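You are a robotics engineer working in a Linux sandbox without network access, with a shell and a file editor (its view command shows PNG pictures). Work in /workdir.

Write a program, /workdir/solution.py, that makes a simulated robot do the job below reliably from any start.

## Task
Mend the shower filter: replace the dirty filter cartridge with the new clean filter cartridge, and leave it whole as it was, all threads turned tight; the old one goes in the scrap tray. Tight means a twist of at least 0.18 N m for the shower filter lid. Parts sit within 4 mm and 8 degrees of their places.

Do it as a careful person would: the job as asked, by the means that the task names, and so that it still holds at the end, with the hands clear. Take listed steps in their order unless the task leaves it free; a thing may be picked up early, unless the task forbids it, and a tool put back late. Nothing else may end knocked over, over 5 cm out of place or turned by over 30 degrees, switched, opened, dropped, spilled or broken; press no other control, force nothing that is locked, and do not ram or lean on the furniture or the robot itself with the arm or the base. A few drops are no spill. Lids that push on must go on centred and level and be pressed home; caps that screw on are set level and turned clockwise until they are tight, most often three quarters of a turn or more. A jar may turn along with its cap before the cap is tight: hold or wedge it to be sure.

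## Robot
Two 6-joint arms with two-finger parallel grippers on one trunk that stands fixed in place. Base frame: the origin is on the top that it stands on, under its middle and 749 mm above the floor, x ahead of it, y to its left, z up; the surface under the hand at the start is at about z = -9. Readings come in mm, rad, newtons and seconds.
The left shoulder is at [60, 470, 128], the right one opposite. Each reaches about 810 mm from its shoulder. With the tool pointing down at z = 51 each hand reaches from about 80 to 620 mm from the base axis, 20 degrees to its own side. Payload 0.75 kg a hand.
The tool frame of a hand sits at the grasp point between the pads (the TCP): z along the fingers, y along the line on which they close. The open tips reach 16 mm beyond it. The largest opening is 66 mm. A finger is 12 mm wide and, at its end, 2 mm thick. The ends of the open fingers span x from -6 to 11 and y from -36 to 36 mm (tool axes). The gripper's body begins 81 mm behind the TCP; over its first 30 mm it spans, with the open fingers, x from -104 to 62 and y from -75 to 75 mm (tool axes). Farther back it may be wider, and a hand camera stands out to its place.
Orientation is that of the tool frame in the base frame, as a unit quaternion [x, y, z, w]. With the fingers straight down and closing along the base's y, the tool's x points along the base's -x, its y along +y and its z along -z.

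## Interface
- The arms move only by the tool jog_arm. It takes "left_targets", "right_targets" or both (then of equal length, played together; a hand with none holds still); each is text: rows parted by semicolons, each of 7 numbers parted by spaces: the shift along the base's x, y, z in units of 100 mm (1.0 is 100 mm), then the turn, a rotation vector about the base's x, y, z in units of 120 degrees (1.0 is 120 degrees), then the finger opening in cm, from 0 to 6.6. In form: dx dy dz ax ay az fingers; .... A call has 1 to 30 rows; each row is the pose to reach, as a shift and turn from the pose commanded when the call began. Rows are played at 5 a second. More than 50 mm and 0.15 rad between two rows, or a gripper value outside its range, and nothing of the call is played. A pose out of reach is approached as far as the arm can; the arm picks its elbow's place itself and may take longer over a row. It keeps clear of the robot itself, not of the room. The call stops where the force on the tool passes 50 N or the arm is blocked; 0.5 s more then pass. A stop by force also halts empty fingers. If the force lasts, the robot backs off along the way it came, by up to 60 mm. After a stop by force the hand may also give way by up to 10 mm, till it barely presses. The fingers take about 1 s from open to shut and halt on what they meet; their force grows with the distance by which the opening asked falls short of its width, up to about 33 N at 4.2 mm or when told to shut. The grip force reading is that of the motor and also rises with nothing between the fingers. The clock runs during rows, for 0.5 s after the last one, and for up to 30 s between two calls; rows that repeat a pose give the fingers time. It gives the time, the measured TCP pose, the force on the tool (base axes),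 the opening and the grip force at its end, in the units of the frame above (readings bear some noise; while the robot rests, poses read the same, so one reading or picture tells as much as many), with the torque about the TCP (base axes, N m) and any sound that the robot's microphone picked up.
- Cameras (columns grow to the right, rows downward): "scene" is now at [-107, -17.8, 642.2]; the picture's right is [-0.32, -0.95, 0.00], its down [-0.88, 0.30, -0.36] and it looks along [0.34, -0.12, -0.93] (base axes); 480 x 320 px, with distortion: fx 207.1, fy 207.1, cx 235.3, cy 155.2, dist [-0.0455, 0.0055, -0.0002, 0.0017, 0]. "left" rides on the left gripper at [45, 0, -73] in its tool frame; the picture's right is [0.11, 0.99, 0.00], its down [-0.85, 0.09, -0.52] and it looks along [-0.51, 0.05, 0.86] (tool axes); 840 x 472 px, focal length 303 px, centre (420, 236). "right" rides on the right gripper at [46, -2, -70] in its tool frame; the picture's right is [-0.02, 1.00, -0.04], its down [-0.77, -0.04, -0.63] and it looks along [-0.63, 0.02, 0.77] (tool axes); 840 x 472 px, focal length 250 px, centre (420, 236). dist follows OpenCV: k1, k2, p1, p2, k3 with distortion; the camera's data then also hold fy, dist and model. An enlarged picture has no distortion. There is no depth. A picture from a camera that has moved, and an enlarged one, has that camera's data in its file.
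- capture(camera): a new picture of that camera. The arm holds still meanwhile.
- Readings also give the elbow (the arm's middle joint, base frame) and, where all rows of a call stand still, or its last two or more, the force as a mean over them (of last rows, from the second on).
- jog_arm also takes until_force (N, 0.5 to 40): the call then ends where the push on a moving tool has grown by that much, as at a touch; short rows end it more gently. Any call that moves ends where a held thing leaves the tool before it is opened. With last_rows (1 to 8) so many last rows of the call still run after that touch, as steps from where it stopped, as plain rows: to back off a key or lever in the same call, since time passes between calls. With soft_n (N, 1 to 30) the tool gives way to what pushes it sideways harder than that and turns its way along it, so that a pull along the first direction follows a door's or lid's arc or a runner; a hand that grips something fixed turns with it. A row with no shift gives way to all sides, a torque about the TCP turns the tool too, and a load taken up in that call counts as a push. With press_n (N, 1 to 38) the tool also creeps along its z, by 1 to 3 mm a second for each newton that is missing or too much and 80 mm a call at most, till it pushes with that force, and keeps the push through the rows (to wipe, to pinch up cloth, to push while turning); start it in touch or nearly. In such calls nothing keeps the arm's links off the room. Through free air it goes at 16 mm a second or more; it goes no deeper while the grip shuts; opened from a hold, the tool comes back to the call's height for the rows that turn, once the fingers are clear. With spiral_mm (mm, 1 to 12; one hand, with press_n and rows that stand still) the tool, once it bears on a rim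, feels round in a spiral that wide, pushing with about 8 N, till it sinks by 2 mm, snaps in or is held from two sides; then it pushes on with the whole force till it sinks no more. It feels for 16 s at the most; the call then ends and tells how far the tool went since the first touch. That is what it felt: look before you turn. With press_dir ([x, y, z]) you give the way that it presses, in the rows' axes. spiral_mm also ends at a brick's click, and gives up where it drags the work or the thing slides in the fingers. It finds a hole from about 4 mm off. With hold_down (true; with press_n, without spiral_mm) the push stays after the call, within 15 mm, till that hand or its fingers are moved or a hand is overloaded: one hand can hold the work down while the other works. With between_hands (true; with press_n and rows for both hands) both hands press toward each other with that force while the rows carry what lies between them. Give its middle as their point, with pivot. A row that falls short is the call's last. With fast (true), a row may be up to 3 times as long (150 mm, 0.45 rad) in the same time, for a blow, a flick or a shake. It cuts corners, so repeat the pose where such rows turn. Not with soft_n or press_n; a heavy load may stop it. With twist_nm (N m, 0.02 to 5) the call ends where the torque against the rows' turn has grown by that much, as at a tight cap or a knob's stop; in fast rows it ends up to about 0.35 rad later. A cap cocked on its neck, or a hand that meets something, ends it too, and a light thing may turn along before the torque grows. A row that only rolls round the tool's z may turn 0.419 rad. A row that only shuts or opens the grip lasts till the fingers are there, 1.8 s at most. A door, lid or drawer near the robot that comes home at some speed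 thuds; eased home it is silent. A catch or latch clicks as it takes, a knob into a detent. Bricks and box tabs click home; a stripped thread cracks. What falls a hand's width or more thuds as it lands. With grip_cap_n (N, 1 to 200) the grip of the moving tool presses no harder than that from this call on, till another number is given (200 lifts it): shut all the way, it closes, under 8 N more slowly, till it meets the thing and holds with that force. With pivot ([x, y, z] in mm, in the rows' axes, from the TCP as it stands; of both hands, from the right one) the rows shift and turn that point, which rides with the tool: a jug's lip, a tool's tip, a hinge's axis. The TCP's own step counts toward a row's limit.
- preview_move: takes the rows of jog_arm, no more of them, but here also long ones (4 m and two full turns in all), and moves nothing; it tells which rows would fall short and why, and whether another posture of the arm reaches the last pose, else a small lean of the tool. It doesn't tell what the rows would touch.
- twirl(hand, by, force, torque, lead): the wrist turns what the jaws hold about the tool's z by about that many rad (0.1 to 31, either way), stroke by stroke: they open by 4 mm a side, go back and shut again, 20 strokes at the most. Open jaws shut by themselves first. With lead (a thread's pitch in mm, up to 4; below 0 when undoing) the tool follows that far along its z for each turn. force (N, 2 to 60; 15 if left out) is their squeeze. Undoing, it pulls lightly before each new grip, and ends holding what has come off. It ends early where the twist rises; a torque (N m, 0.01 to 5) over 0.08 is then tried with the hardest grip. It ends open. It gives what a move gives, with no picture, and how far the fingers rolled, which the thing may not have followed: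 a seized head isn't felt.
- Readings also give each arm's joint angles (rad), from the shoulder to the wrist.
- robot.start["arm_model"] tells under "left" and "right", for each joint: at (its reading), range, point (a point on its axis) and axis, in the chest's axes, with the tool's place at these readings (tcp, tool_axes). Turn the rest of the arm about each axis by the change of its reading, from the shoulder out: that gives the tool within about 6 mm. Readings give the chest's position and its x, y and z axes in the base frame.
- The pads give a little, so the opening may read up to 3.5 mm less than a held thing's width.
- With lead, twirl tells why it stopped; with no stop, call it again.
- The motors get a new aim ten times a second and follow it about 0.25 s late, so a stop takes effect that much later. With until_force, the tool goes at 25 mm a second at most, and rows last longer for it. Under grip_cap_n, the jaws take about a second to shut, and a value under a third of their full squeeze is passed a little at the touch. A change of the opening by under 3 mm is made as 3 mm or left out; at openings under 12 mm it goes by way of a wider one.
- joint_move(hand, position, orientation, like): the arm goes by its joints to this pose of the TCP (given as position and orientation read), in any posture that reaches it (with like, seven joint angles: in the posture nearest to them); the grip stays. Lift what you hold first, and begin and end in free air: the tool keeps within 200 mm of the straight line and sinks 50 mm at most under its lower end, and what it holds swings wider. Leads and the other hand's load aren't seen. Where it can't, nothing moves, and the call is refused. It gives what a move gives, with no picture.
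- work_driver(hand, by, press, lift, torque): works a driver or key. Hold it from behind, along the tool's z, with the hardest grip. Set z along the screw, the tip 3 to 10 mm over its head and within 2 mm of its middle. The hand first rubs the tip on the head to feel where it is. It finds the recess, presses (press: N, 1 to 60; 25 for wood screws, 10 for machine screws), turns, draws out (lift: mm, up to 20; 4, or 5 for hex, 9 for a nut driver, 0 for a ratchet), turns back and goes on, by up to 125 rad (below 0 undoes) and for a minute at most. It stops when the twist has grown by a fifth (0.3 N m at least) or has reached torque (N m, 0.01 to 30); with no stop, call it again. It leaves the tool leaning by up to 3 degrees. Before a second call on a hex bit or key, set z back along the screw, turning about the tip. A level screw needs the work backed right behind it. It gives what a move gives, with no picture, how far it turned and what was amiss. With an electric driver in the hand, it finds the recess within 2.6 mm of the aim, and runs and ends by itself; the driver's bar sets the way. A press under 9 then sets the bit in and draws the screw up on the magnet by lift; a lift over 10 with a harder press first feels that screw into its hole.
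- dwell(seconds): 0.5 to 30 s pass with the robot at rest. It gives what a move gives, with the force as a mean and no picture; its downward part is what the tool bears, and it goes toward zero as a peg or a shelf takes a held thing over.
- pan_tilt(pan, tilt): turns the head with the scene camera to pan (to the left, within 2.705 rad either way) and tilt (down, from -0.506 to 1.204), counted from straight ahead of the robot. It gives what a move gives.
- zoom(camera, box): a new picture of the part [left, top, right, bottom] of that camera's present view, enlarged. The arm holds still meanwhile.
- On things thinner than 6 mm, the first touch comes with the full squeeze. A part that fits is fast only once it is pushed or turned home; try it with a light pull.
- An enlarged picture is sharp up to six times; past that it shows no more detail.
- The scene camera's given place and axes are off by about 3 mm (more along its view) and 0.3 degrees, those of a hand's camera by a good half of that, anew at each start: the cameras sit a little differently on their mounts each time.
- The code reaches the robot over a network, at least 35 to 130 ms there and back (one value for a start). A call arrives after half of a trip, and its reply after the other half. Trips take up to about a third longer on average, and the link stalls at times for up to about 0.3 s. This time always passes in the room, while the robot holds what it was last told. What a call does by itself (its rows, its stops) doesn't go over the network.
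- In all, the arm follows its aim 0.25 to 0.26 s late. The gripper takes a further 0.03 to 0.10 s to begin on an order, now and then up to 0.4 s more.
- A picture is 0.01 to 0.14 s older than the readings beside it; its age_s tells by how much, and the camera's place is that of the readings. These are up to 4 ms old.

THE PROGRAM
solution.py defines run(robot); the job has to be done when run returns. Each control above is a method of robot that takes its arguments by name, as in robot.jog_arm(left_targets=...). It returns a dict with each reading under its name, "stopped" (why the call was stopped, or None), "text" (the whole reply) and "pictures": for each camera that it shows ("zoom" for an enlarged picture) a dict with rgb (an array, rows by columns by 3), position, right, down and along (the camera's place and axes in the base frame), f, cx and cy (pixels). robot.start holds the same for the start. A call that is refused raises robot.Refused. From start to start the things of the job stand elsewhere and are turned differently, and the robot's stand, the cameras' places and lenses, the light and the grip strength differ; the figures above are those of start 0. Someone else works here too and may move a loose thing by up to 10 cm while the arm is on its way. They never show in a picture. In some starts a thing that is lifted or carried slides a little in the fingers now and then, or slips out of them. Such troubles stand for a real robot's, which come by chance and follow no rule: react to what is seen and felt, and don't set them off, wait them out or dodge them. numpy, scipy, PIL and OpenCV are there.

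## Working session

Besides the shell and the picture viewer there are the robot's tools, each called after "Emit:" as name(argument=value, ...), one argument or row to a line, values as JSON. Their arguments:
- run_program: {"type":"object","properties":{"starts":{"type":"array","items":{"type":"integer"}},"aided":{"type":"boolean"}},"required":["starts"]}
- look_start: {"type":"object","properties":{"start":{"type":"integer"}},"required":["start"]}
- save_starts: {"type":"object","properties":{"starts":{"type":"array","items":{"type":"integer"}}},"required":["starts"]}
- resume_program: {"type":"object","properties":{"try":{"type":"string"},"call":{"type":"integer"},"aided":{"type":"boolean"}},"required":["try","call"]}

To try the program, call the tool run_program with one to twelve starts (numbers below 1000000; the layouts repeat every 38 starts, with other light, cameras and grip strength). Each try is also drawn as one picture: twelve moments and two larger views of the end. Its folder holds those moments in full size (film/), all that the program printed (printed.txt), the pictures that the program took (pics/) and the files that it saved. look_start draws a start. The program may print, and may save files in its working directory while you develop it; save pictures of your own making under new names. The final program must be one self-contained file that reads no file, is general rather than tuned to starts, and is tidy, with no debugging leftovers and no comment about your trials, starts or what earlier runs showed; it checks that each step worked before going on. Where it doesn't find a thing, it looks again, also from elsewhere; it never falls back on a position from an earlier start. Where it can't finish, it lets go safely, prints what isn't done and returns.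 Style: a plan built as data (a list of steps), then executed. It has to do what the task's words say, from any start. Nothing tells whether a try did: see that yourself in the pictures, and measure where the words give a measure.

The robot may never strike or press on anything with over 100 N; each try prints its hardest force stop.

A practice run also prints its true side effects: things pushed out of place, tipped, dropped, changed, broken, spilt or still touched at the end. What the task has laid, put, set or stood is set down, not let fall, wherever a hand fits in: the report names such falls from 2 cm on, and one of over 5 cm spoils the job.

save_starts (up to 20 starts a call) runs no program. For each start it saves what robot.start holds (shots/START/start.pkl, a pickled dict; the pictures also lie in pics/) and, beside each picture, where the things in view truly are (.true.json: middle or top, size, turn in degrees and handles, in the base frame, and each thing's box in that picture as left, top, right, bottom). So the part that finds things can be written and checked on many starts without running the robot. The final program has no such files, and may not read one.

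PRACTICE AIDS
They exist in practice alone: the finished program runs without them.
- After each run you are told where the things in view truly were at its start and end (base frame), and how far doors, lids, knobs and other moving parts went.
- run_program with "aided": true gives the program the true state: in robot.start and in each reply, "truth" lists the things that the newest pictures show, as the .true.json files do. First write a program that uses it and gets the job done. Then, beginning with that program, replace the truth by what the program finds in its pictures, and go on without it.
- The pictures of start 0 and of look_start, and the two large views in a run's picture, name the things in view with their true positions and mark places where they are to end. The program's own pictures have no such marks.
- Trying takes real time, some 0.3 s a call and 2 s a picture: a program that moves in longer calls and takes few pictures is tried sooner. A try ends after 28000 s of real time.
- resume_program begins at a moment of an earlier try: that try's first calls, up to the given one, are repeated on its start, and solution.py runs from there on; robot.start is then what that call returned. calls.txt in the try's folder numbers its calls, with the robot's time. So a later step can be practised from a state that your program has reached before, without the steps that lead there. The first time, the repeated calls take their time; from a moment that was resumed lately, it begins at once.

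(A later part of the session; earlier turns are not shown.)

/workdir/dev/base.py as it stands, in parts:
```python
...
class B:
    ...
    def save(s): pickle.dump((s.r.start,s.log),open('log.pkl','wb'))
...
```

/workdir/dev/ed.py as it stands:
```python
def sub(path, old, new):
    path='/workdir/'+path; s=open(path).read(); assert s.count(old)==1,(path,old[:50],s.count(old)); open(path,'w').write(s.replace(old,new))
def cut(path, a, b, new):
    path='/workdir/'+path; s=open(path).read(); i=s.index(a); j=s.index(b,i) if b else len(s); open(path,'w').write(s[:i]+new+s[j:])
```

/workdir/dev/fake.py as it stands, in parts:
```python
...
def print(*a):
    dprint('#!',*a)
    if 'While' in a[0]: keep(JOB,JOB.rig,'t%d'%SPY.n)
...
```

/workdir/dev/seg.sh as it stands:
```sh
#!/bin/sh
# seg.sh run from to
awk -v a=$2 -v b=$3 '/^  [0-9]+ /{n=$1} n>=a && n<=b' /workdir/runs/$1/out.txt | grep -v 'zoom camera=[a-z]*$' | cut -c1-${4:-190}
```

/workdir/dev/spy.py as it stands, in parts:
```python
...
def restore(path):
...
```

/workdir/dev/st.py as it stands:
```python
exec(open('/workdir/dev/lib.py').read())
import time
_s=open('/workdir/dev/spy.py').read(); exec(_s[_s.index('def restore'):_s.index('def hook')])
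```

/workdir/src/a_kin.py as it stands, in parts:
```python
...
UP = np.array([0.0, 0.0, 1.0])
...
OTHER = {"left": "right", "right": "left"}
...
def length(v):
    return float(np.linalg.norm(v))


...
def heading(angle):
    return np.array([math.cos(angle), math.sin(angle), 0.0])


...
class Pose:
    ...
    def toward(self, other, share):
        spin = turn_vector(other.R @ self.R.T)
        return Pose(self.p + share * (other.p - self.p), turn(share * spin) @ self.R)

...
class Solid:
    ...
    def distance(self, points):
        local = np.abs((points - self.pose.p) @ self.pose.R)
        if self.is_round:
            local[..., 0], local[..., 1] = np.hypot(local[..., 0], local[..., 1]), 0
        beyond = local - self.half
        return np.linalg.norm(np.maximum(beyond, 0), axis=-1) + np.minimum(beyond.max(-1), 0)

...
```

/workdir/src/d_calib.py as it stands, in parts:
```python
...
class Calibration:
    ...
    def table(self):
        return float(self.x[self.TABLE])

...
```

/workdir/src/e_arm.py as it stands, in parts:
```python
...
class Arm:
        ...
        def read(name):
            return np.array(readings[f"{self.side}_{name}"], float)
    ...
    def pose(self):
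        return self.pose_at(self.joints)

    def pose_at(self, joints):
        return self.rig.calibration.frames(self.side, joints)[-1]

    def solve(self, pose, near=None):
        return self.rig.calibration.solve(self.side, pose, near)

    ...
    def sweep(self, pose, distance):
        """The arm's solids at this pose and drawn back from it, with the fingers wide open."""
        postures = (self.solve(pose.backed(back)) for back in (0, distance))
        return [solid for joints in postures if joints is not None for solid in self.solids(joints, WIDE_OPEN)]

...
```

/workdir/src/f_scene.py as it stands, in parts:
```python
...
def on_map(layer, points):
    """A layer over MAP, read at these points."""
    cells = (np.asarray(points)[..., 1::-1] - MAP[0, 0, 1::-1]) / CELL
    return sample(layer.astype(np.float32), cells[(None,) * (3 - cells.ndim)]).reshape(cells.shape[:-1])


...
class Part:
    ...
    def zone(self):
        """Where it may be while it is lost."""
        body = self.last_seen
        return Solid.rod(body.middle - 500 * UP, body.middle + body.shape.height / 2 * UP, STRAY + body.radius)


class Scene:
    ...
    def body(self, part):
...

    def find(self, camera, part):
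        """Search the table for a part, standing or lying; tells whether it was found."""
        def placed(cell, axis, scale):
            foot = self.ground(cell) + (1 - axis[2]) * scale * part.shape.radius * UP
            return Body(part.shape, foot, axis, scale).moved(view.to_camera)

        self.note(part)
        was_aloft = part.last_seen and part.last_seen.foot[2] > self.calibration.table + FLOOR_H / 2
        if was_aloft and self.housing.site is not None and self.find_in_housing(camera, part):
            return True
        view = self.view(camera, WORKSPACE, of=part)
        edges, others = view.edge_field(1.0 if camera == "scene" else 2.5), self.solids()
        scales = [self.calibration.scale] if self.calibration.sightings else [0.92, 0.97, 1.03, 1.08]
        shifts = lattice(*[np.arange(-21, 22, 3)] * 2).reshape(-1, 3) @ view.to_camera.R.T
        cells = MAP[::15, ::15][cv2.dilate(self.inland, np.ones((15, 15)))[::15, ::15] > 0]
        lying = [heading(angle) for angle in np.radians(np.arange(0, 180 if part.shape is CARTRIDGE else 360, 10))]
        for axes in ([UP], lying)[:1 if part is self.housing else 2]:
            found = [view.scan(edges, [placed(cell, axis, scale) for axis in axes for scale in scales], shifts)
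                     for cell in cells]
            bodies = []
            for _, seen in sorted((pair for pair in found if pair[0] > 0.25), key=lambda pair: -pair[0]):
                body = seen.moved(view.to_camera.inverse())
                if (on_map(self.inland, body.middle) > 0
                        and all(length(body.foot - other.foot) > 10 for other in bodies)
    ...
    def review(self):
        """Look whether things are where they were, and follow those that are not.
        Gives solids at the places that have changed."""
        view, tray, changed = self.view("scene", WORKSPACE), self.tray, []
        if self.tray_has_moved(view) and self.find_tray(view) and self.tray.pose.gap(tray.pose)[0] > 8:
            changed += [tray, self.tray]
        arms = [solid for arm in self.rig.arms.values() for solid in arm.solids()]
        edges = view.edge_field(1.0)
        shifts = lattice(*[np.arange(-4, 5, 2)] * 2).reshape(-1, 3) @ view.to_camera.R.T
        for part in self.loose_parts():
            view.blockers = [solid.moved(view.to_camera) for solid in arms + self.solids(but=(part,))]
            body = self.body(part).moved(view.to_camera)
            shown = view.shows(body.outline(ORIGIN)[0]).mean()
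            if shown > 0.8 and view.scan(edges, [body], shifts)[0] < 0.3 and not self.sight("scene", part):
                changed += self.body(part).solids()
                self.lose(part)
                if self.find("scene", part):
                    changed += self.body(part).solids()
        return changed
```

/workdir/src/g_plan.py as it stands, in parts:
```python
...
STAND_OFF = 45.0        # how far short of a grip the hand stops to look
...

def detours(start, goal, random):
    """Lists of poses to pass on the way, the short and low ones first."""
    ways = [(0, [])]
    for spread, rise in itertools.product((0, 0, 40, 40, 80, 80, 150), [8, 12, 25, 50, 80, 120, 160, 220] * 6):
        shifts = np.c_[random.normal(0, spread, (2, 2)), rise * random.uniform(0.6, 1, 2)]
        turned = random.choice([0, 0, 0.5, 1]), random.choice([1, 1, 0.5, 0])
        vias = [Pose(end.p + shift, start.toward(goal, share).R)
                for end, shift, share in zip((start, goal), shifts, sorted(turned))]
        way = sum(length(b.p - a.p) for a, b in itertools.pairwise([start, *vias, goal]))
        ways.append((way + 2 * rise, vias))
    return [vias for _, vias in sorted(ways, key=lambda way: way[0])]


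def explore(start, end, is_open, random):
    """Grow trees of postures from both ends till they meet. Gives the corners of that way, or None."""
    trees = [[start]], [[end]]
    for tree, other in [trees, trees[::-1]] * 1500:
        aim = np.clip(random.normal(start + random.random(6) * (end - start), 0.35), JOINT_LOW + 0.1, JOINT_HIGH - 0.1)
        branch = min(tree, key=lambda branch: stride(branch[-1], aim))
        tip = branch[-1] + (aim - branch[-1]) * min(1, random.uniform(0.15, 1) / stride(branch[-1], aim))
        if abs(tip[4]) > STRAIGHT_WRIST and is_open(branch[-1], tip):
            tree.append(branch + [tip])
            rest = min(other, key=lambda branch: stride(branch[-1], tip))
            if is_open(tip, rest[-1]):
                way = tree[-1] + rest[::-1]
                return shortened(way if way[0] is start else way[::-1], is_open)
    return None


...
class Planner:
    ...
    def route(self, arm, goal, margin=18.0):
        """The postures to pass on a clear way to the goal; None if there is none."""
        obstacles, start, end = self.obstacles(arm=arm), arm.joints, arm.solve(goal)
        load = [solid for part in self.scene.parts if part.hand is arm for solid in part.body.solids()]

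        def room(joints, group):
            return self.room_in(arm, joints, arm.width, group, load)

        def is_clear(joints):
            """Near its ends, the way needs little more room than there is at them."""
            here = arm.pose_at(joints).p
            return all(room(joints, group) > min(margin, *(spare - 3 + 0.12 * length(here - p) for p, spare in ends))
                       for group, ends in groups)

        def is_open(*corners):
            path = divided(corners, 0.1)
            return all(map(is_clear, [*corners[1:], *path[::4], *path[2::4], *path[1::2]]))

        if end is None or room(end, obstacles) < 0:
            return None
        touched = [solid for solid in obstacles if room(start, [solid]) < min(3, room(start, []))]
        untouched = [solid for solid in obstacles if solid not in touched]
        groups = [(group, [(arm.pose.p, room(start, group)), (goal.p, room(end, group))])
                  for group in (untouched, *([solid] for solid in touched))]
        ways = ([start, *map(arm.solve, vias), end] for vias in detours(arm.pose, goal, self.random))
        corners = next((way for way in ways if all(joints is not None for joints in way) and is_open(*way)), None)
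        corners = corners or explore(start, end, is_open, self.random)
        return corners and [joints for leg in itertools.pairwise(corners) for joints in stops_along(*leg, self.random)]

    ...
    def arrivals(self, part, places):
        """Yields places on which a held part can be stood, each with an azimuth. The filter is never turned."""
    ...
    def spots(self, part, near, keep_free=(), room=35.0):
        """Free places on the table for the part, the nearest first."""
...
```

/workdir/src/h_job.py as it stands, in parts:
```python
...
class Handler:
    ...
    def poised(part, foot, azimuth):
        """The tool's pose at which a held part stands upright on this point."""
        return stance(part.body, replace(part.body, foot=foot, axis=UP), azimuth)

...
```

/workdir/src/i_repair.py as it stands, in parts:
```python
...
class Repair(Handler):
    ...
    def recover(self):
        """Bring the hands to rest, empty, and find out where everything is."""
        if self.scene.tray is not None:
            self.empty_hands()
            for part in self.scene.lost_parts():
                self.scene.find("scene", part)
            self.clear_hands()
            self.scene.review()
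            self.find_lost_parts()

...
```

Emit:
run_program(
  starts=[1033,1016,1032,1071,1054,1070,1051,1052,1045,1049,1036,1037],
  aided=true,
)

```text
start 1033: the program ran to its end; ended at 458 s after 388 calls; force stops 0; side effects: none; picture: runs/056_start1033/film.png
truly, at the start (base frame, mm): shower filter housing middle [97.0, -77.0, 32.0], turned -101.0 degrees; clean filter cartridge middle [250.0, 147.0, 40.0], turned 43.0 degrees; shower filter lid middle [97.0, -77.0, 95.0], turned 150.0 degrees; scrap tray top [96.0, 206.0, -3.0], turned 68.0 degrees; leaflet middle [443.0, 212.0, 135.0], turned -87.0 degrees; scrap tray middle [96.0, 206.0, 9.0], turned 68.0 degrees
truly, at the end (base frame, mm): shower filter housing middle [97.0, -83.0, 32.0], turned -101.0 degrees; clean filter cartridge middle [98.0, -83.0, 54.0], turned 37.0 degrees; shower filter lid middle [97.0, -83.0, 94.0], turned 66.0 degrees; dirty filter cartridge middle [95.0, 203.0, 44.0], turned 143.0 degrees; leaflet middle [443.0, 212.0, 135.0], turned -87.0 degrees; scrap tray middle [96.0, 206.0, 9.0], turned 68.0 degrees

start 1016: the program ran to its end; ended at 717 s after 374 calls; force stops 0; side effects: sf lid on the floor; picture: runs/056_start1016/film.png
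truly, at the start (base frame, mm): shower filter housing middle [42.0, 98.0, 34.0], turned 127.0 degrees; clean filter cartridge middle [124.0, 0.0, 43.0], turned 148.0 degrees; shower filter lid middle [42.0, 98.0, 95.0], turned -53.0 degrees; scrap tray top [49.0, -159.0, 1.0], turned 88.0 degrees
truly, at the end (base frame, mm): shower filter housing middle [94.0, 54.0, 34.0], turned 125.0 degrees; clean filter cartridge middle [124.0, 0.0, 43.0], turned 148.0 degrees; shower filter lid middle [158.0, 142.0, -716.0], turned 51.0 degrees; dirty filter cartridge middle [94.0, 54.0, 56.0], turned 125.0 degrees; scrap tray top [49.0, -159.0, 1.0], turned 88.0 degrees

start 1032: the program ran to its end; ended at 545 s after 442 calls; force stops 0; side effects: none; picture: runs/056_start1032/film.png
truly, at the start (base frame, mm): shower filter housing middle [106.0, -87.0, 38.0], turned -133.0 degrees; clean filter cartridge middle [134.0, -290.0, 47.0], turned -90.0 degrees; shower filter lid middle [106.0, -87.0, 104.0], turned -133.0 degrees; scrap tray top [124.0, 207.0, 1.0], turned -87.0 degrees; leaflet middle [458.0, 79.0, 126.0], turned -84.0 degrees
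truly, at the end (base frame, mm): shower filter housing middle [110.0, -91.0, 38.0], turned -131.0 degrees; clean filter cartridge middle [110.0, -91.0, 62.0], turned 27.0 degrees; shower filter lid middle [110.0, -91.0, 104.0], turned -86.0 degrees; dirty filter cartridge middle [132.0, 206.0, 52.0], turned -43.0 degrees; scrap tray top [124.0, 207.0, 1.0], turned -87.0 degrees; scrap tray middle [124.0, 207.0, 13.0], turned -87.0 degrees; leaflet middle [458.0, 79.0, 126.0], turned -84.0 degrees

start 1071: the program ran to its end; ended at 478 s after 384 calls; force stops 0; side effects: none; picture: runs/056_start1071/film.png
truly, at the start (base frame, mm): shower filter housing middle [97.0, -77.0, 32.0], turned -101.0 degrees; clean filter cartridge middle [250.0, 147.0, 40.0], turned 43.0 degrees; shower filter lid middle [97.0, -77.0, 95.0], turned 150.0 degrees; scrap tray top [96.0, 206.0, -3.0], turned 68.0 degrees; leaflet middle [443.0, 212.0, 135.0], turned -87.0 degrees; scrap tray middle [96.0, 206.0, 9.0], turned 68.0 degrees
truly, at the end (base frame, mm): shower filter housing middle [99.0, -80.0, 32.0], turned -100.0 degrees; clean filter cartridge middle [99.0, -80.0, 54.0], turned 37.0 degrees; shower filter lid middle [99.0, -80.0, 94.0], turned 86.0 degrees; dirty filter cartridge middle [96.0, 203.0, 44.0], turned 163.0 degrees; scrap tray top [96.0, 204.0, -3.0], turned 68.0 degrees; leaflet middle [443.0, 212.0, 135.0], turned -87.0 degrees; scrap tray middle [96.0, 204.0, 9.0], turned 68.0 degrees

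start 1054: the program ran to its end; ended at 548 s after 443 calls; force stops 0; side effects: none; picture: runs/056_start1054/film.png
truly, at the start (base frame, mm): shower filter housing middle [42.0, 98.0, 34.0], turned 127.0 degrees; clean filter cartridge middle [124.0, 0.0, 43.0], turned 148.0 degrees; shower filter lid middle [42.0, 98.0, 95.0], turned -53.0 degrees; scrap tray top [49.0, -159.0, 1.0], turned 88.0 degrees
truly, at the end (base frame, mm): shower filter housing middle [41.0, 97.0, 34.0], turned 128.0 degrees; clean filter cartridge middle [40.0, 97.0, 56.0], turned 144.0 degrees; shower filter lid middle [41.0, 97.0, 94.0], turned 15.0 degrees; dirty filter cartridge middle [51.0, -166.0, 47.0], turned 162.0 degrees; scrap tray top [49.0, -159.0, 1.0], turned 88.0 degrees

start 1070: the program ran to its end; ended at 608 s after 491 calls; force stops 0; side effects: none; picture: runs/056_start1070/film.png
truly, at the start (base frame, mm): shower filter housing middle [106.0, -87.0, 38.0], turned -133.0 degrees; clean filter cartridge middle [134.0, -290.0, 47.0], turned -90.0 degrees; shower filter lid middle [106.0, -87.0, 104.0], turned -133.0 degrees; scrap tray top [124.0, 207.0, 1.0], turned -87.0 degrees
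truly, at the end (base frame, mm): shower filter housing middle [109.0, -90.0, 38.0], turned -133.0 degrees; clean filter cartridge middle [109.0, -90.0, 62.0], turned 26.0 degrees; shower filter lid middle [109.0, -90.0, 104.0], turned 55.0 degrees; dirty filter cartridge middle [128.0, 210.0, 52.0], turned 135.0 degrees; scrap tray top [124.0, 207.0, 1.0], turned -87.0 degrees; scrap tray middle [124.0, 207.0, 13.0], turned -87.0 degrees; leaflet middle [458.0, 79.0, 126.0], turned -85.0 degrees

start 1051: the program ran to its end; ended at 457 s after 369 calls; force stops 0; side effects: none; picture: runs/056_start1051/film.png
truly, at the start (base frame, mm): shower filter housing middle [117.0, -181.0, 39.0], turned -170.0 degrees; clean filter cartridge middle [152.0, -98.0, 47.0], turned 3.0 degrees; shower filter lid middle [117.0, -181.0, 102.0], turned -69.0 degrees; dirty filter cartridge middle [117.0, -181.0, 61.0], turned -170.0 degrees; scrap tray top [142.0, 149.0, 3.0], turned -84.0 degrees; leaflet middle [426.0, -101.0, 142.0], turned -78.0 degrees
truly, at the end (base frame, mm): shower filter housing middle [123.0, -188.0, 39.0], turned -169.0 degrees; clean filter cartridge middle [123.0, -188.0, 61.0], turned 8.0 degrees; shower filter lid middle [123.0, -188.0, 101.0], turned -142.0 degrees; dirty filter cartridge middle [151.0, 149.0, 51.0], turned -85.0 degrees; scrap tray top [143.0, 152.0, 3.0], turned -83.0 degrees; leaflet middle [426.0, -101.0, 142.0], turned -78.0 degrees; scrap tray middle [143.0, 152.0, 14.0], turned -83.0 degrees

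start 1052: the program ran to its end; ended at 466 s after 364 calls; force stops 0; side effects: none; picture: runs/056_start1052/film.png
truly, at the start (base frame, mm): shower filter housing middle [215.0, -162.0, 33.0], turned -170.0 degrees; clean filter cartridge middle [165.0, 37.0, 41.0], turned -2.0 degrees; shower filter lid middle [215.0, -162.0, 95.0], turned -170.0 degrees; dirty filter cartridge middle [215.0, -162.0, 55.0], turned -170.0 degrees; scrap tray top [82.0, 272.0, -2.0], turned -79.0 degrees; leaflet middle [458.0, 58.0, 135.0], turned -89.0 degrees; scrap tray middle [82.0, 272.0, 9.0], turned -79.0 degrees
truly, at the end (base frame, mm): shower filter housing middle [215.0, -164.0, 33.0], turned -170.0 degrees; clean filter cartridge middle [215.0, -164.0, 55.0], turned -18.0 degrees; shower filter lid middle [215.0, -164.0, 95.0], turned 77.0 degrees; dirty filter cartridge middle [72.0, 276.0, 45.0], turned 74.0 degrees; scrap tray top [82.0, 272.0, -2.0], turned -79.0 degrees; scrap tray middle [82.0, 272.0, 9.0], turned -79.0 degrees; leaflet middle [458.0, 58.0, 135.0], turned -89.0 degrees

start 1045: the program ran to its end; ended at 526 s after 423 calls; force stops 0; side effects: none; picture: runs/056_start1045/film.png
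truly, at the start (base frame, mm): shower filter housing middle [9.0, 100.0, 36.0], turned 115.0 degrees; clean filter cartridge middle [260.0, 86.0, 44.0], turned -143.0 degrees; shower filter lid middle [9.0, 100.0, 97.0], turned -44.0 degrees; scrap tray top [133.0, -102.0, 2.0], turned 90.0 degrees
truly, at the end (base frame, mm): shower filter housing middle [9.0, 100.0, 36.0], turned 116.0 degrees; clean filter cartridge middle [9.0, 99.0, 57.0], turned -153.0 degrees; shower filter lid middle [9.0, 100.0, 96.0], turned -12.0 degrees; dirty filter cartridge middle [139.0, -105.0, 48.0], turned 161.0 degrees; scrap tray top [133.0, -102.0, 2.0], turned 90.0 degrees

start 1049: the program ran to its end; ended at 467 s after 387 calls; force stops 0; side effects: none; picture: runs/056_start1049/film.png
truly, at the start (base frame, mm): shower filter housing middle [287.0, 54.0, 31.0], turned 51.0 degrees; clean filter cartridge middle [189.0, 47.0, 40.0], turned -105.0 degrees; shower filter lid middle [287.0, 54.0, 96.0], turned -180.0 degrees; dirty filter cartridge middle [287.0, 54.0, 54.0], turned 51.0 degrees; scrap tray top [144.0, -163.0, -6.0], turned 78.0 degrees; scrap tray middle [144.0, -163.0, 5.0], turned 78.0 degrees
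truly, at the end (base frame, mm): shower filter housing middle [287.0, 56.0, 31.0], turned 54.0 degrees; clean filter cartridge middle [288.0, 56.0, 54.0], turned -91.0 degrees; shower filter lid middle [287.0, 56.0, 96.0], turned -93.0 degrees; dirty filter cartridge middle [143.0, -163.0, 44.0], turned 20.0 degrees; scrap tray top [145.0, -162.0, -6.0], turned 78.0 degrees; scrap tray middle [145.0, -162.0, 5.0], turned 78.0 degrees

start 1036: the program ran to its end; ended at 430 s after 353 calls; force stops 0; side effects: none; picture: runs/056_start1036/film.png
truly, at the start (base frame, mm): shower filter housing middle [211.0, -149.0, 32.0], turned -53.0 degrees; clean filter cartridge middle [107.0, -132.0, 40.0], turned -49.0 degrees; shower filter lid middle [211.0, -149.0, 92.0], turned -53.0 degrees; dirty filter cartridge middle [211.0, -149.0, 54.0], turned -53.0 degrees; scrap tray top [141.0, 72.0, -3.0], turned -74.0 degrees; leaflet middle [452.0, -67.0, 125.0], turned -93.0 degrees
truly, at the end (base frame, mm): shower filter housing middle [212.0, -155.0, 32.0], turned -54.0 degrees; clean filter cartridge middle [212.0, -155.0, 54.0], turned -67.0 degrees; shower filter lid middle [212.0, -155.0, 92.0], turned -120.0 degrees; dirty filter cartridge middle [142.0, 74.0, 44.0], turned -36.0 degrees; scrap tray top [141.0, 72.0, -3.0], turned -74.0 degrees; leaflet middle [452.0, -67.0, 125.0], turned -93.0 degrees

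start 1037: the program ran to its end; ended at 371 s after 284 calls; force stops 0; side effects: none; picture: runs/056_start1037/film.png
truly, at the start (base frame, mm): shower filter housing middle [162.0, 78.0, 36.0], turned 176.0 degrees; clean filter cartridge middle [181.0, -47.0, 44.0], turned -13.0 degrees; shower filter lid middle [162.0, 78.0, 100.0], turned -27.0 degrees; scrap tray top [212.0, -170.0, 0.0], turned 106.0 degrees; scrap tray middle [212.0, -170.0, 11.0], turned 106.0 degrees
truly, at the end (base frame, mm): shower filter housing middle [162.0, 77.0, 36.0], turned 177.0 degrees; clean filter cartridge middle [163.0, 76.0, 58.0], turned -11.0 degrees; shower filter lid middle [175.0, 177.0, 31.0], turned 20.0 degrees; dirty filter cartridge middle [219.0, -174.0, 48.0], turned 141.0 degrees; scrap tray top [212.0, -170.0, 0.0], turned 106.0 degrees; scrap tray middle [212.0, -170.0, 11.0], turned 106.0 degrees
```

```bash
cd /workdir && python3 dev/rep.py 056 | uniq -f1 | cut -c1-200
```

```text
056_start1016 filL0 l4.2 STUCK 
   !201 there is no way to put the lid down as it is held. 
   X205 {'heard': 'thud', 'stopped (right hand)': 'the held thing left the tool; the commanded pose is now t 
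   !205 the right arm was held up: stopped (right hand): the held thing left the tool; the commanded pose is now the m 
   X206 {'heard': 'thud, thud, thud, thud'} | lid 171,131,-714 y52 t95 
   !206 the lid has left the fingers. NOFIND 
   !215 the right arm cannot reach that far. NOFIND NOFIND NOFIND NOFIND NOFIND NOFIND 
   !263 the lid is not to be seen. NOFIND NOFIND NOFIND NOFIND NOFIND NOFIND 
   !374 the lid is not to be seen. 
   #! Not done: unscrew the lid and stand it aside; put the dir 374 t 700.6 cpu 480
056_start1032 l3.3 STUCK STUCK STUCK pl-0.4 dirL15 cleR30 nosee286 lidR0 T0.42 pl-0.7 DONE 442 t 544.4 cpu 84
056_start1033 l3.0 pl0.2 dirL15 cleL15 lidR0 T0.37 pl-1.6 DONE 388 t 457.6 cpu 90
056_start1036 l5.4 STUCK pl-1.4 dirR0 cleR0 lidR0 T0.32 pl-1.9 DONE 353 t 428.9 cpu 88
056_start1037 r5.4 pl-0.9 dirR15 cleL0 lidL0 nosee260 
   !260 the lid is not where it was. 
   !278 no arm can move the lid. 
   #! Not done: set the lid level on its thread; turn the lid t 284 t 361.1 cpu 110
056_start1045 filL0 
   X86 {'stopped in row 1 (left hand)': 'the held thing left the tool; the commanded pose is now the measur 
   !86 the left arm was held up: stopped in row 1 (left hand): the held thing left the tool; the commanded pose is no 
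   !87 the filter has left the fingers. r5.4 pl-0.7 dirL15 cleL0 lidL0 T0.25 W0.47 pl-0.8 filL0 DONE 423 t 524.5 cpu 104
056_start1049 r5.4 STUCK pl-0.9 dirR15 cleL0 lidL0 T0.45 pl-1.3 DONE 387 t 465.8 cpu 89
056_start1051 cleR0 l5.4 pl-0.4 dirR30 cleR0 lidR0 T0.53 pl-1.5 DONE 369 t 456.4 cpu 96
056_start1052 l5.4 STUCK pl-0.6 dirL45 cleR0 lidR0 T0.33 pl-0.8 DONE 364 t 464.5 cpu 89
056_start1054 filL0 
   !100 there is no room to hold the filter. r5.4 STUCK pl-0.2 dirL30 cleL0 lidL0 T0.45 pl-1.0 filL0 DONE 443 t 546.7 cpu 103
056_start1070 l3.3 STUCK pl0.3 dirL15 cleR30 lidR0 nosee306 
   !306 the lid is not where it was. lidR30 lidR0 T0.40 pl-1.7 DONE 491 t 606.7 cpu 120
056_start1071 l3.0 pl-0.1 dirL15 cleL15 l3.3 lidR0 T0.38 pl-0.9 DONE 384 t 476.9 cpu 87
```

```bash
cd /workdir && dev/seg.sh 056_start1016 193 216 200 | grep -v 'zoom camera=[a-z]*$'; echo; dev/seg.sh 056_start1037 252 284 170 | grep -v 'zoom camera=[a-z]*$'; ls runs/056_start1037/*.pkl runs/056_start1016/*.pkl | tr '\n' ' '
```

```text
  193 jog_ R n2 d(0.0 0.0 0.2) r40 > (100.7 48.4 142.1) q2.00 F(-1 -6 -2) T-0.10 w17.1 | housi 95,54,35 y125 t1 | lid 95,52,103 y-137 t2 | dirty 95,53,57 y125 t1
  194 jog_ R n2 d(0.0 0.0 0.2) r40 > (101.6 49.9 142.3) q1.30 F(0 -7 -4) T-0.10 w17.1 | housi 94,54,35 y125 t1 | lid 95,52,104 y-97 t2 | dirty 94,53,57 y125 t1
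  195 jog_ R n2 d(0.0 0.0 0.2) r40 > (100.5 49.6 142.7) q0.61 F(1 -3 -2) T-0.10 w17.1 | lid 95,50,104 y-56 t2
  196 jog_ R n2 d(0.0 0.0 0.2) r40 > (99.1 50.2 142.6) q-0.10 F(1 6 2) T-0.09 w17.1 | housi 95,54,35 y125 t1 | lid 95,51,103 y-11 t4
  197 jog_ R n2 d(0.0 0.0 0.2) r40 > (99.4 50.2 143.1) q-0.79 F(0 -9 -3) T-0.09 w17.1 | lid 97,51,103 y29 t5
  198 jog_ R n2 d(0.0 0.0 0.2) r40 > (99.0 49.1 143.7) q-1.49 F(-0 -5 -2) T-0.10 w17.5 | housi 94,54,35 y125 t1 | lid 97,52,103 y69 t5
  199 jog_ R n4 d(1.9 -1.0 13.0) r1 > (99.0 49.1 154.9) q-1.50 F(-1 -10 -4) T0.08 w17.1 | lid 97,52,114 y69 t5
# comes_off True
  200 jog_ R n7 d(-0.2 -1.7 33.4) r0 > (98.8 47.1 191.5) q-1.50 F(-2 -16 -5) T-0.02 w17.1 | lid 97,49,145 y70 t3
 grip lid q0.56 top[ 3.9 -0.8 12.1] ax[3.3 0.1] err [ 0.5  3.7 -0.9]
#! While trying to unscrew the lid and stand it aside: there is no way to put the lid down as it is held.
  202 jog_ R n2 d(-0.1 -1.5 6.8) r0 > (98.6 46.5 199.2) q-1.50 F(0 -5 -2) T-0.03 w17.1 | lid 97,49,153 y70 t3
 grip lid q0.59 top[ 3.8 -0.7 12.1] ax[3.2 0.1] err [ 0.3  3.1 -1.2]
  204 join hand=right position=[245.8  -6.9 262.2] | lid 249,-3,195 y69 t4
  205 join hand=right position=[253.1  -7.  214.5] STOP stopped (right hand): the held thing left the tool; the commanded pose is now the measured one EXTRA {'heard': 'thud', 'stopped (right hand)': '
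#! While trying to unscrew the lid and stand it aside: the right arm was held up: stopped (right hand): the held thing left the tool; the commanded pose is now the measured one.
  206 jog_ R n2 d(-2.0 0.4 14.9) r2 > (251.8 -3.8 204.6) q-1.18 F(1 2 -2) T-0.14 w0.0 EXTRA {'heard': 'thud, thud, thud, thud'} | lid 171,131,-714 y52 t95
#! While trying to unscrew the lid and stand it aside: the lid has left the fingers.
  207 zoom camera=scene | lid 166,135,-714 y52 t97
  208 zoom camera=scene | lid 158,142,-716 y51 t90
# find scene lid False
  214 jog_ R n2 d(-0.0 0.7 7.3) r1 > (251.8 -3.2 212.6) q-1.18 F(-0 -3 -4) T-0.12 w0.0
  215 jog_ R n3 d(0.0 0.0 0.0) r0 > (252.1 -2.2 212.5) q-1.18 F(3 6 4) T-0.03 w39.9
#! While trying to unscrew the lid and stand it aside: the right arm cannot reach that far.

  252 join hand=left position=[259.7 177.6 251.5]
  253 join hand=left position=[156.1  79.4 196.1]
 sight left filter True q0.76 pl-1.0~0.4 su[2.4] err [ 1.5  2.2 -0.4]
# pick lid left tilt 0
 review ok
  256 join hand=left position=[109.7 125.5 152.9]
 review ok
  258 join hand=left position=[ 87.6 154.6 127.5] | lid 175,177,31 y20 t0
 review ok
 sight left lid False q0.09 pl0.0~1.5 su[] err [-79.4 -24.    0.2]
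#! While trying to set the lid level on its thread: the lid is not where it was.
# find scene lid True err [-263.  -251.8   -6.9]
  269 jog_ R n2 d(-0.8 -1.4 4.6) r0 > (158.8 73.2 43.7) q-2.21 F(3 4 -0) T0.00 w51.5
  270 jog_ R n3 d(0.0 0.0 0.0) r0 > (158.8 73.1 43.6) q-2.21 F(-1 -1 1) T-0.13 w65.9
  271 jog_ R n7 d(35.6 -31.3 11.8) r0 > (193.9 43.8 48.6) q-2.21 F(6 9 -6) T-0.22 w65.9
  272 join hand=left position=[205.3 195.3 201.6]
  273 join hand=left position=[284.2 299.9 278.1]
  274 join hand=left position=[293.5 388.  331.2]
  275 join hand=right position=[272.4 -87.1 175. ]
  276 join hand=right position=[ 313.4 -262.9  259.4]
  277 join hand=right position=[ 293.8 -402.2  321.6]
 review ok
##  put_lid_on 278 361.1
#! While trying to set the lid level on its thread: no arm can move the lid.
 review ok
##  put_lid_on 279 361.1
#! While trying to set the lid level on its thread: no arm can move the lid.
 review ok
##  put_lid_on 280 361.1
#! While trying to set the lid level on its thread: no arm can move the lid.
 review ok
##  put_lid_on 281 361.1
#! While trying to set the lid level on its thread: no arm can move the lid.
 review ok
##  put_lid_on 282 361.1
#! While trying to set the lid level on its thread: no arm can move the lid.
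 review ok
##  put_lid_on 283 361.1
#! While trying to set the lid level on its thread: no arm can move the lid.
 review ok
##  put_lid_on 284 361.1
#! While trying to set the lid level on its thread: no arm can move the lid.
#! Not done: set the lid level on its thread; turn the lid tight; stand the filter back where it was; clear the hands and look the work over.
#= calls 284 t 361.1 cpu 110
runs/056_start1016/fits.pkl runs/056_start1016/s0.pkl runs/056_start1016/s15.pkl runs/056_start1016/s70.pkl runs/056_start1016/t201.pkl runs/056_start1016/t205.pkl runs/056_start1016/t206.pkl runs/056_start1016/t215.pkl runs/056_start1016/t263.pkl runs/056_start1016/t300.pkl runs/056_start1016/t337.pkl runs/056_start1016/t374.pkl runs/056_start1037/fits.pkl runs/056_start1037/s0.pkl runs/056_start1037/s16.pkl runs/056_start1037/s160.pkl runs/056_start1037/s193.pkl runs/056_start1037/s233.pkl runs/056_start1037/s278.pkl runs/056_start1037/s279.pkl runs/056_start1037/s280.pkl runs/056_start1037/s281.pkl runs/056_start1037/s282.pkl runs/056_start1037/s283.pkl runs/056_start1037/s284.pkl runs/056_start1037/s68.pkl runs/056_start1037/t260.pkl runs/056_start1037/t278.pkl runs/056_start1037/t279.pkl runs/056_start1037/t280.pkl runs/056_start1037/t281.pkl runs/056_start1037/t282.pkl runs/056_start1037/t283.pkl runs/056_start1037/t284.pkl 
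```

```bash
cd /workdir && cat dev/showfit.py | head -40; cat > dev/t3.py <<'EOF'
exec(open('/workdir/dev/st.py').read())
np.set_printoptions(precision=2,suppress=True,linewidth=200)
J=restore('runs/056_start1037/t278.pkl'); S=J.scene; P=J.planner
b=S.body(S.lid); print(b.foot,b.axis,S.lid.last_seen.foot)
EOF
python3 dev/t3.py; rm -f dev/v.png; python3 dev/showfit.py 4 320 056_start1037:262,263,264,265,266,267,268
```

```text
exec(open('/workdir/dev/lib.py').read())
# usage: showfit.py cols size run:n,n,.. ...
ims=[]
for a in sys.argv[3:]:
    run,ns=a.split(':'); ns=[int(n) for n in ns.split(',')]
    for d in fits(run):
        v,b,r=d["v"],d["b"],d["r"]
        if d['n'] in ns: ims.append(draw(v,[b]+([r] if r else []),int(sys.argv[2]),f"{run} {d['n']} {d['cam']}"))
sheet(ims,int(sys.argv[1]))
[-123.   -81.    24.1] [0.98 0.17 0.  ] [ 95.57 152.96  -4.37]
```

View /workdir/dev/v.png

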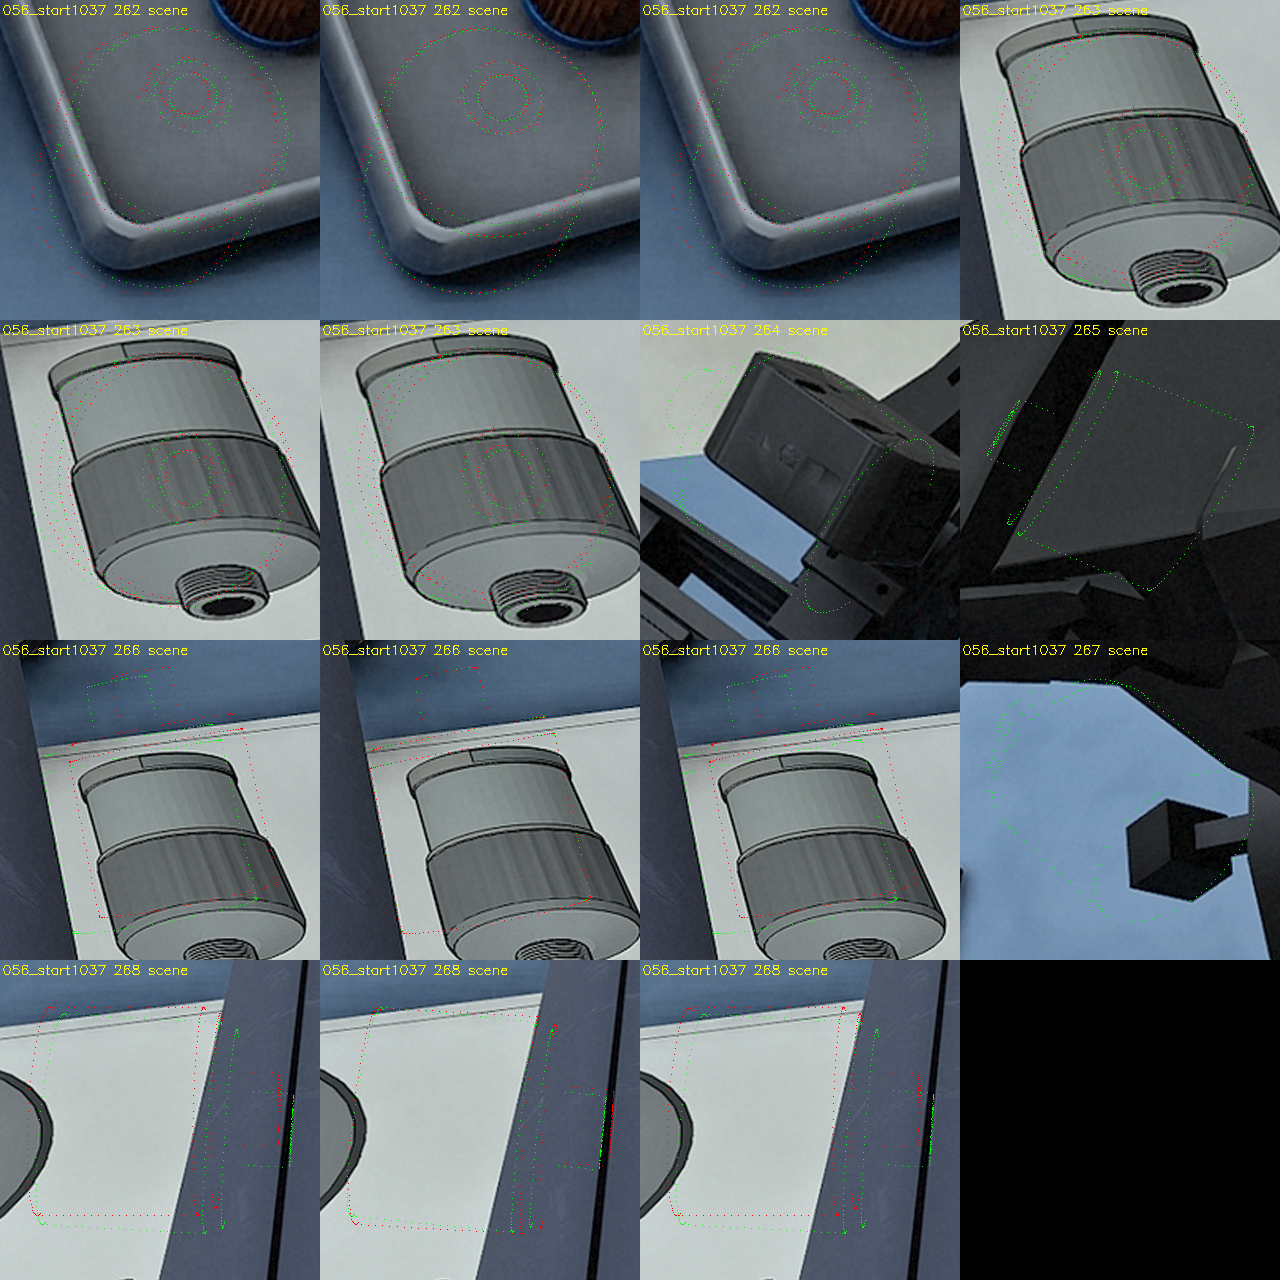

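```bash
cd /workdir && cat > dev/t4.py <<'EOF'
exec(open('/workdir/dev/st.py').read())
np.set_printoptions(precision=1,suppress=True,linewidth=200)
J=restore('runs/056_start1016/t201.pkl'); S=J.scene; P=J.planner
part=S.lid; arm=part.hand; other=J.arms[OTHER[arm.side]]
print(arm.joints,arm.pose.p,S.body(S.clean).foot,S.tray.pose.p,other.pose.p)
for c in (1,0.65):
    P.caution=c
    sp=P.spots(part,S.body(part).foot,other.sweep(other.pose,STAND_OFF)); print(len(sp),np.array(sp)[:12,:2].tolist())
    for place,az in itertools.islice(P.arrivals(part,sp),8):
        t=time.time(); goal=J.poised(part,place+14*UP,az); r=P.route(arm,goal) or P.route(arm,goal,9*c)
        print(place,round(az,2),arm.solve(goal),r and [arm.pose_at(q).p.round().tolist() for q in r],'%.1fs'%(time.time()-t))
EOF
python3 dev/t4.py; rm -f dev/v.png; python3 - <<'EOF'
from PIL import Image
im=Image.open('/workdir/runs/056_start1016/film.png'); im.crop((0,0,1280,600)).save('/workdir/dev/v.png')
EOF
```

```text
[ 1.5  0.6  0.7 -0.   1.8 -1.5] [ 95.4  52.  189.6] [126.    1.8  -6.5] [  50.4 -156.9   10.8] [96.2 63.  48.2]
14 [[6.0, 276.0], [42.0, 294.0], [24.0, 294.0], [6.0, 294.0], [78.0, -300.0], [222.0, 384.0], [60.0, -300.0], [132.0, -300.0], [42.0, -300.0], [24.0, -300.0], [240.0, 384.0], [6.0, -300.0]]
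51 [[204.0, 24.0], [186.0, -30.0], [186.0, -48.0], [168.0, -66.0], [186.0, -66.0], [168.0, -84.0], [186.0, -84.0], [168.0, -102.0], [186.0, -102.0], [168.0, -120.0], [168.0, -138.0], [6.0, 240.0]]
[204.   24.   -5.9] 1.29 [ 1.3  0.7  1.  -0.   1.5 -0. ] [[244.0, 3.0, 232.0], [251.0, 0.0, 191.0], [254.0, -22.0, 120.0], [205.0, 29.0, 87.0]] 1.0s
[204.   24.   -5.9] 0.94 [1.3 0.7 1.  0.  1.5 0.3] [[95.0, 52.0, 220.0], [206.0, 28.0, 135.0], [206.0, 28.0, 87.0]] 0.8s
[204.   24.   -5.9] 1.64 [ 1.3  0.7  1.  -0.   1.5 -0.4] [[135.0, 19.0, 227.0], [210.0, 23.0, 130.0], [203.0, 28.0, 87.0]] 0.8s
[204.   24.   -5.9] 0.59 [1.3 0.7 1.1 0.  1.5 0.7] [[217.0, 15.0, 197.0], [235.0, 7.0, 94.0], [207.0, 27.0, 87.0]] 0.8s
[204.   24.   -5.9] 0.24 [1.3 0.6 1.1 0.  1.5 1. ] [[174.0, 51.0, 196.0], [186.0, 42.0, 151.0], [191.0, 4.0, 95.0], [208.0, 26.0, 87.0]] 0.6s
[204.   24.   -5.9] -0.11 [1.3 0.6 1.1 0.  1.4 1.3] [[95.0, 52.0, 225.0], [167.0, 44.0, 172.0], [209.0, 24.0, 135.0], [209.0, 24.0, 87.0]] 0.8s
[204.   24.   -5.9] 2.69 [ 1.3  0.6  1.1 -0.1  1.4 -1.4] [[168.0, 52.0, 197.0], [191.0, 42.0, 151.0], [210.0, 6.0, 94.0], [200.0, 25.0, 87.0]] 0.5s
[204.   24.   -5.9] -0.46 [1.3 0.6 1.2 0.  1.4 1.7] [[149.0, 4.0, 238.0], [196.0, 25.0, 197.0], [244.0, 37.0, 154.0], [208.0, 23.0, 87.0]] 0.5s
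```

View /workdir/dev/v.png

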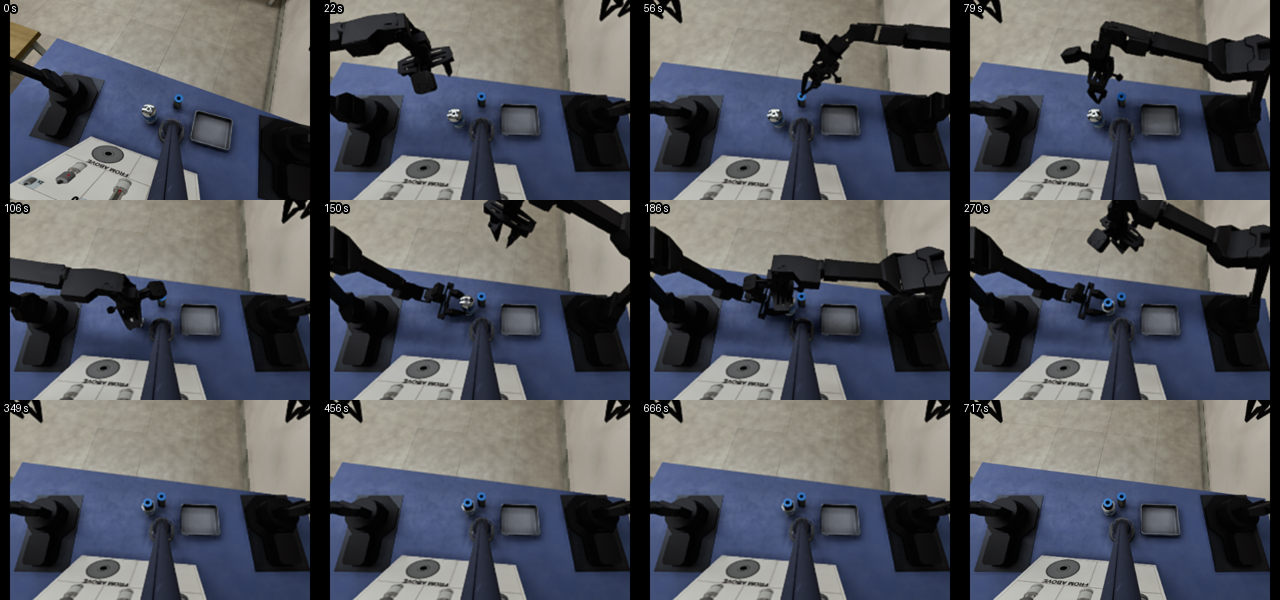

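```bash
cd /workdir && python3 - <<'EOF'
exec(open('dev/ed.py').read())
F='src/f_scene.py'; G='src/g_plan.py'; H='src/h_job.py'; I='src/i_repair.py'; Y='src/y_run.py'
cut(G,'def detours(','def explore(','''def detours(start, goal, random, toll):
    """Lists of poses to pass on the way: first those that are short, low, and cheap by toll(point)."""
    ways, heights = [(0, [])], np.array([start.p[2], goal.p[2]])
    for spread, rise in itertools.product((0, 0, 40, 40, 80, 80, 150), [8, 12, 25, 50, 80, 120, 160, 220] * 8):
        rises = rise * random.uniform(0.6, 1, 2) - random.integers(2) * (heights - heights.min())
        shifts = np.c_[random.normal(0, spread, (2, 2)), np.maximum(rises, 6)]
        turned = random.choice([0, 0, 0.5, 1]), random.choice([1, 1, 0.5, 0])
        vias = [Pose(end.p + shift, start.toward(goal, share).R)
                for end, shift, share in zip((start, goal), shifts, sorted(turned))]
        way = sum(length(b.p - a.p) for a, b in itertools.pairwise([start, *vias, goal]))
        ways.append((way + sum(shifts[:, 2]) + sum(toll(via.p) for via in vias), vias))
    return [vias for _, vias in sorted(ways, key=lambda way: way[0])]


''')
sub(G,'''        if end is None or room(end, obstacles) < 0:
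''','''        def toll(point):
            """A load is best kept well over the table."""
            return 4 * max(0.0, 80 - on_map(self.scene.inland, point)) if load else 0.0

        if end is None or room(end, obstacles) < 0:
''')
sub(G,'''detours(arm.pose, goal, self.random))''','''detours(arm.pose, goal, self.random, toll))''')

sub(F,'''    def find(self, camera, part):
        """Search the table for a part, standing or lying; tells whether it was found."""
''','''    def find(self, camera, part, nearby=False):
        """Search the table, or only near where it was, for a part, standing or lying; tells whether it was found."""
''')
sub(F,'''        lying = [heading(angle)''','''        cells = cells[part.zone.distance(cells) < 40] if nearby else cells[cells[:, 0] > -40]
        lying = [heading(angle)''')
sub(F,'''                if self.find("scene", part):''','''                if self.find("scene", part, nearby=True):''')
sub(I,'''                self.scene.find("scene", part)
''','''                self.scene.find("scene", part, nearby=True)
''')
EOF
grep -n "scene.find\|self.find(" src/*.py; python3 dev/t4.py; grep -c "left the tool" runs/0[3-5]*/out.txt | grep -v ':0' | tr '\n' ' '; ls -d runs/0[3-5]*/out.txt | wc -l
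```

```text
src/f_scene.py:346:                if self.find("scene", part, nearby=True):
src/h_job.py:80:            self.look_from_all_round(functools.partial(self.scene.find, part=part), part.name)
src/i_repair.py:210:        self.look_from_all_round(lambda camera: scene.find_tray(scene.view(camera, WORKSPACE)), "scrap tray")
src/i_repair.py:351:                self.scene.find("scene", part, nearby=True)
[ 1.5  0.6  0.7 -0.   1.8 -1.5] [ 95.4  52.  189.6] [126.    1.8  -6.5] [  50.4 -156.9   10.8] [96.2 63.  48.2]
14 [[6.0, 276.0], [42.0, 294.0], [24.0, 294.0], [6.0, 294.0], [78.0, -300.0], [222.0, 384.0], [60.0, -300.0], [132.0, -300.0], [42.0, -300.0], [24.0, -300.0], [240.0, 384.0], [6.0, -300.0]]
51 [[204.0, 24.0], [186.0, -30.0], [186.0, -48.0], [168.0, -66.0], [186.0, -66.0], [168.0, -84.0], [186.0, -84.0], [168.0, -102.0], [186.0, -102.0], [168.0, -120.0], [168.0, -138.0], [6.0, 240.0]]
[204.   24.   -5.9] 1.29 [ 1.3  0.7  1.  -0.   1.5 -0. ] [[95.0, 52.0, 196.0], [205.0, 29.0, 170.0], [205.0, 29.0, 87.0]] 1.4s
[204.   24.   -5.9] 0.94 [1.3 0.7 1.  0.  1.5 0.3] [[95.0, 52.0, 196.0], [206.0, 28.0, 167.0], [206.0, 28.0, 87.0]] 1.3s
[204.   24.   -5.9] 1.64 [ 1.3  0.7  1.  -0.   1.5 -0.4] [[95.0, 52.0, 196.0], [203.0, 28.0, 165.0], [203.0, 28.0, 87.0]] 1.2s
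[204.   24.   -5.9] 0.59 [1.3 0.7 1.1 0.  1.5 0.7] [[147.0, 38.0, 196.0], [163.0, 42.0, 201.0], [207.0, 27.0, 87.0]] 0.6s
[204.   24.   -5.9] 0.24 [1.3 0.6 1.1 0.  1.5 1. ] [[97.0, 66.0, 196.0], [149.0, 46.0, 187.0], [174.0, 31.0, 182.0], [208.0, 26.0, 87.0]] 0.3s
[204.   24.   -5.9] -0.11 [1.3 0.6 1.1 0.  1.4 1.3] [[179.0, 35.0, 196.0], [180.0, 36.0, 173.0], [209.0, 24.0, 87.0]] 0.4s
[204.   24.   -5.9] 2.69 [ 1.3  0.6  1.1 -0.1  1.4 -1.4] [[95.0, 52.0, 196.0], [200.0, 25.0, 164.0], [200.0, 25.0, 87.0]] 1.1s
[204.   24.   -5.9] -0.46 [1.3 0.6 1.2 0.  1.4 1.7] [[95.0, 52.0, 196.0], [142.0, 44.0, 185.0], [208.0, 23.0, 168.0], [208.0, 23.0, 87.0]] 0.9s
runs/036_start10/out.txt:2 runs/037_start17/out.txt:4 runs/040_start26/out.txt:2 runs/045_start0/out.txt:3 runs/045_start2/out.txt:2 runs/045_start4/out.txt:3 runs/045_start6/out.txt:2 runs/047_start53/out.txt:2 runs/048_start70/out.txt:2 runs/051_start27/out.txt:2 runs/055_start1016/out.txt:2 runs/056_start1016/out.txt:2 runs/056_start1045/out.txt:2 124
```

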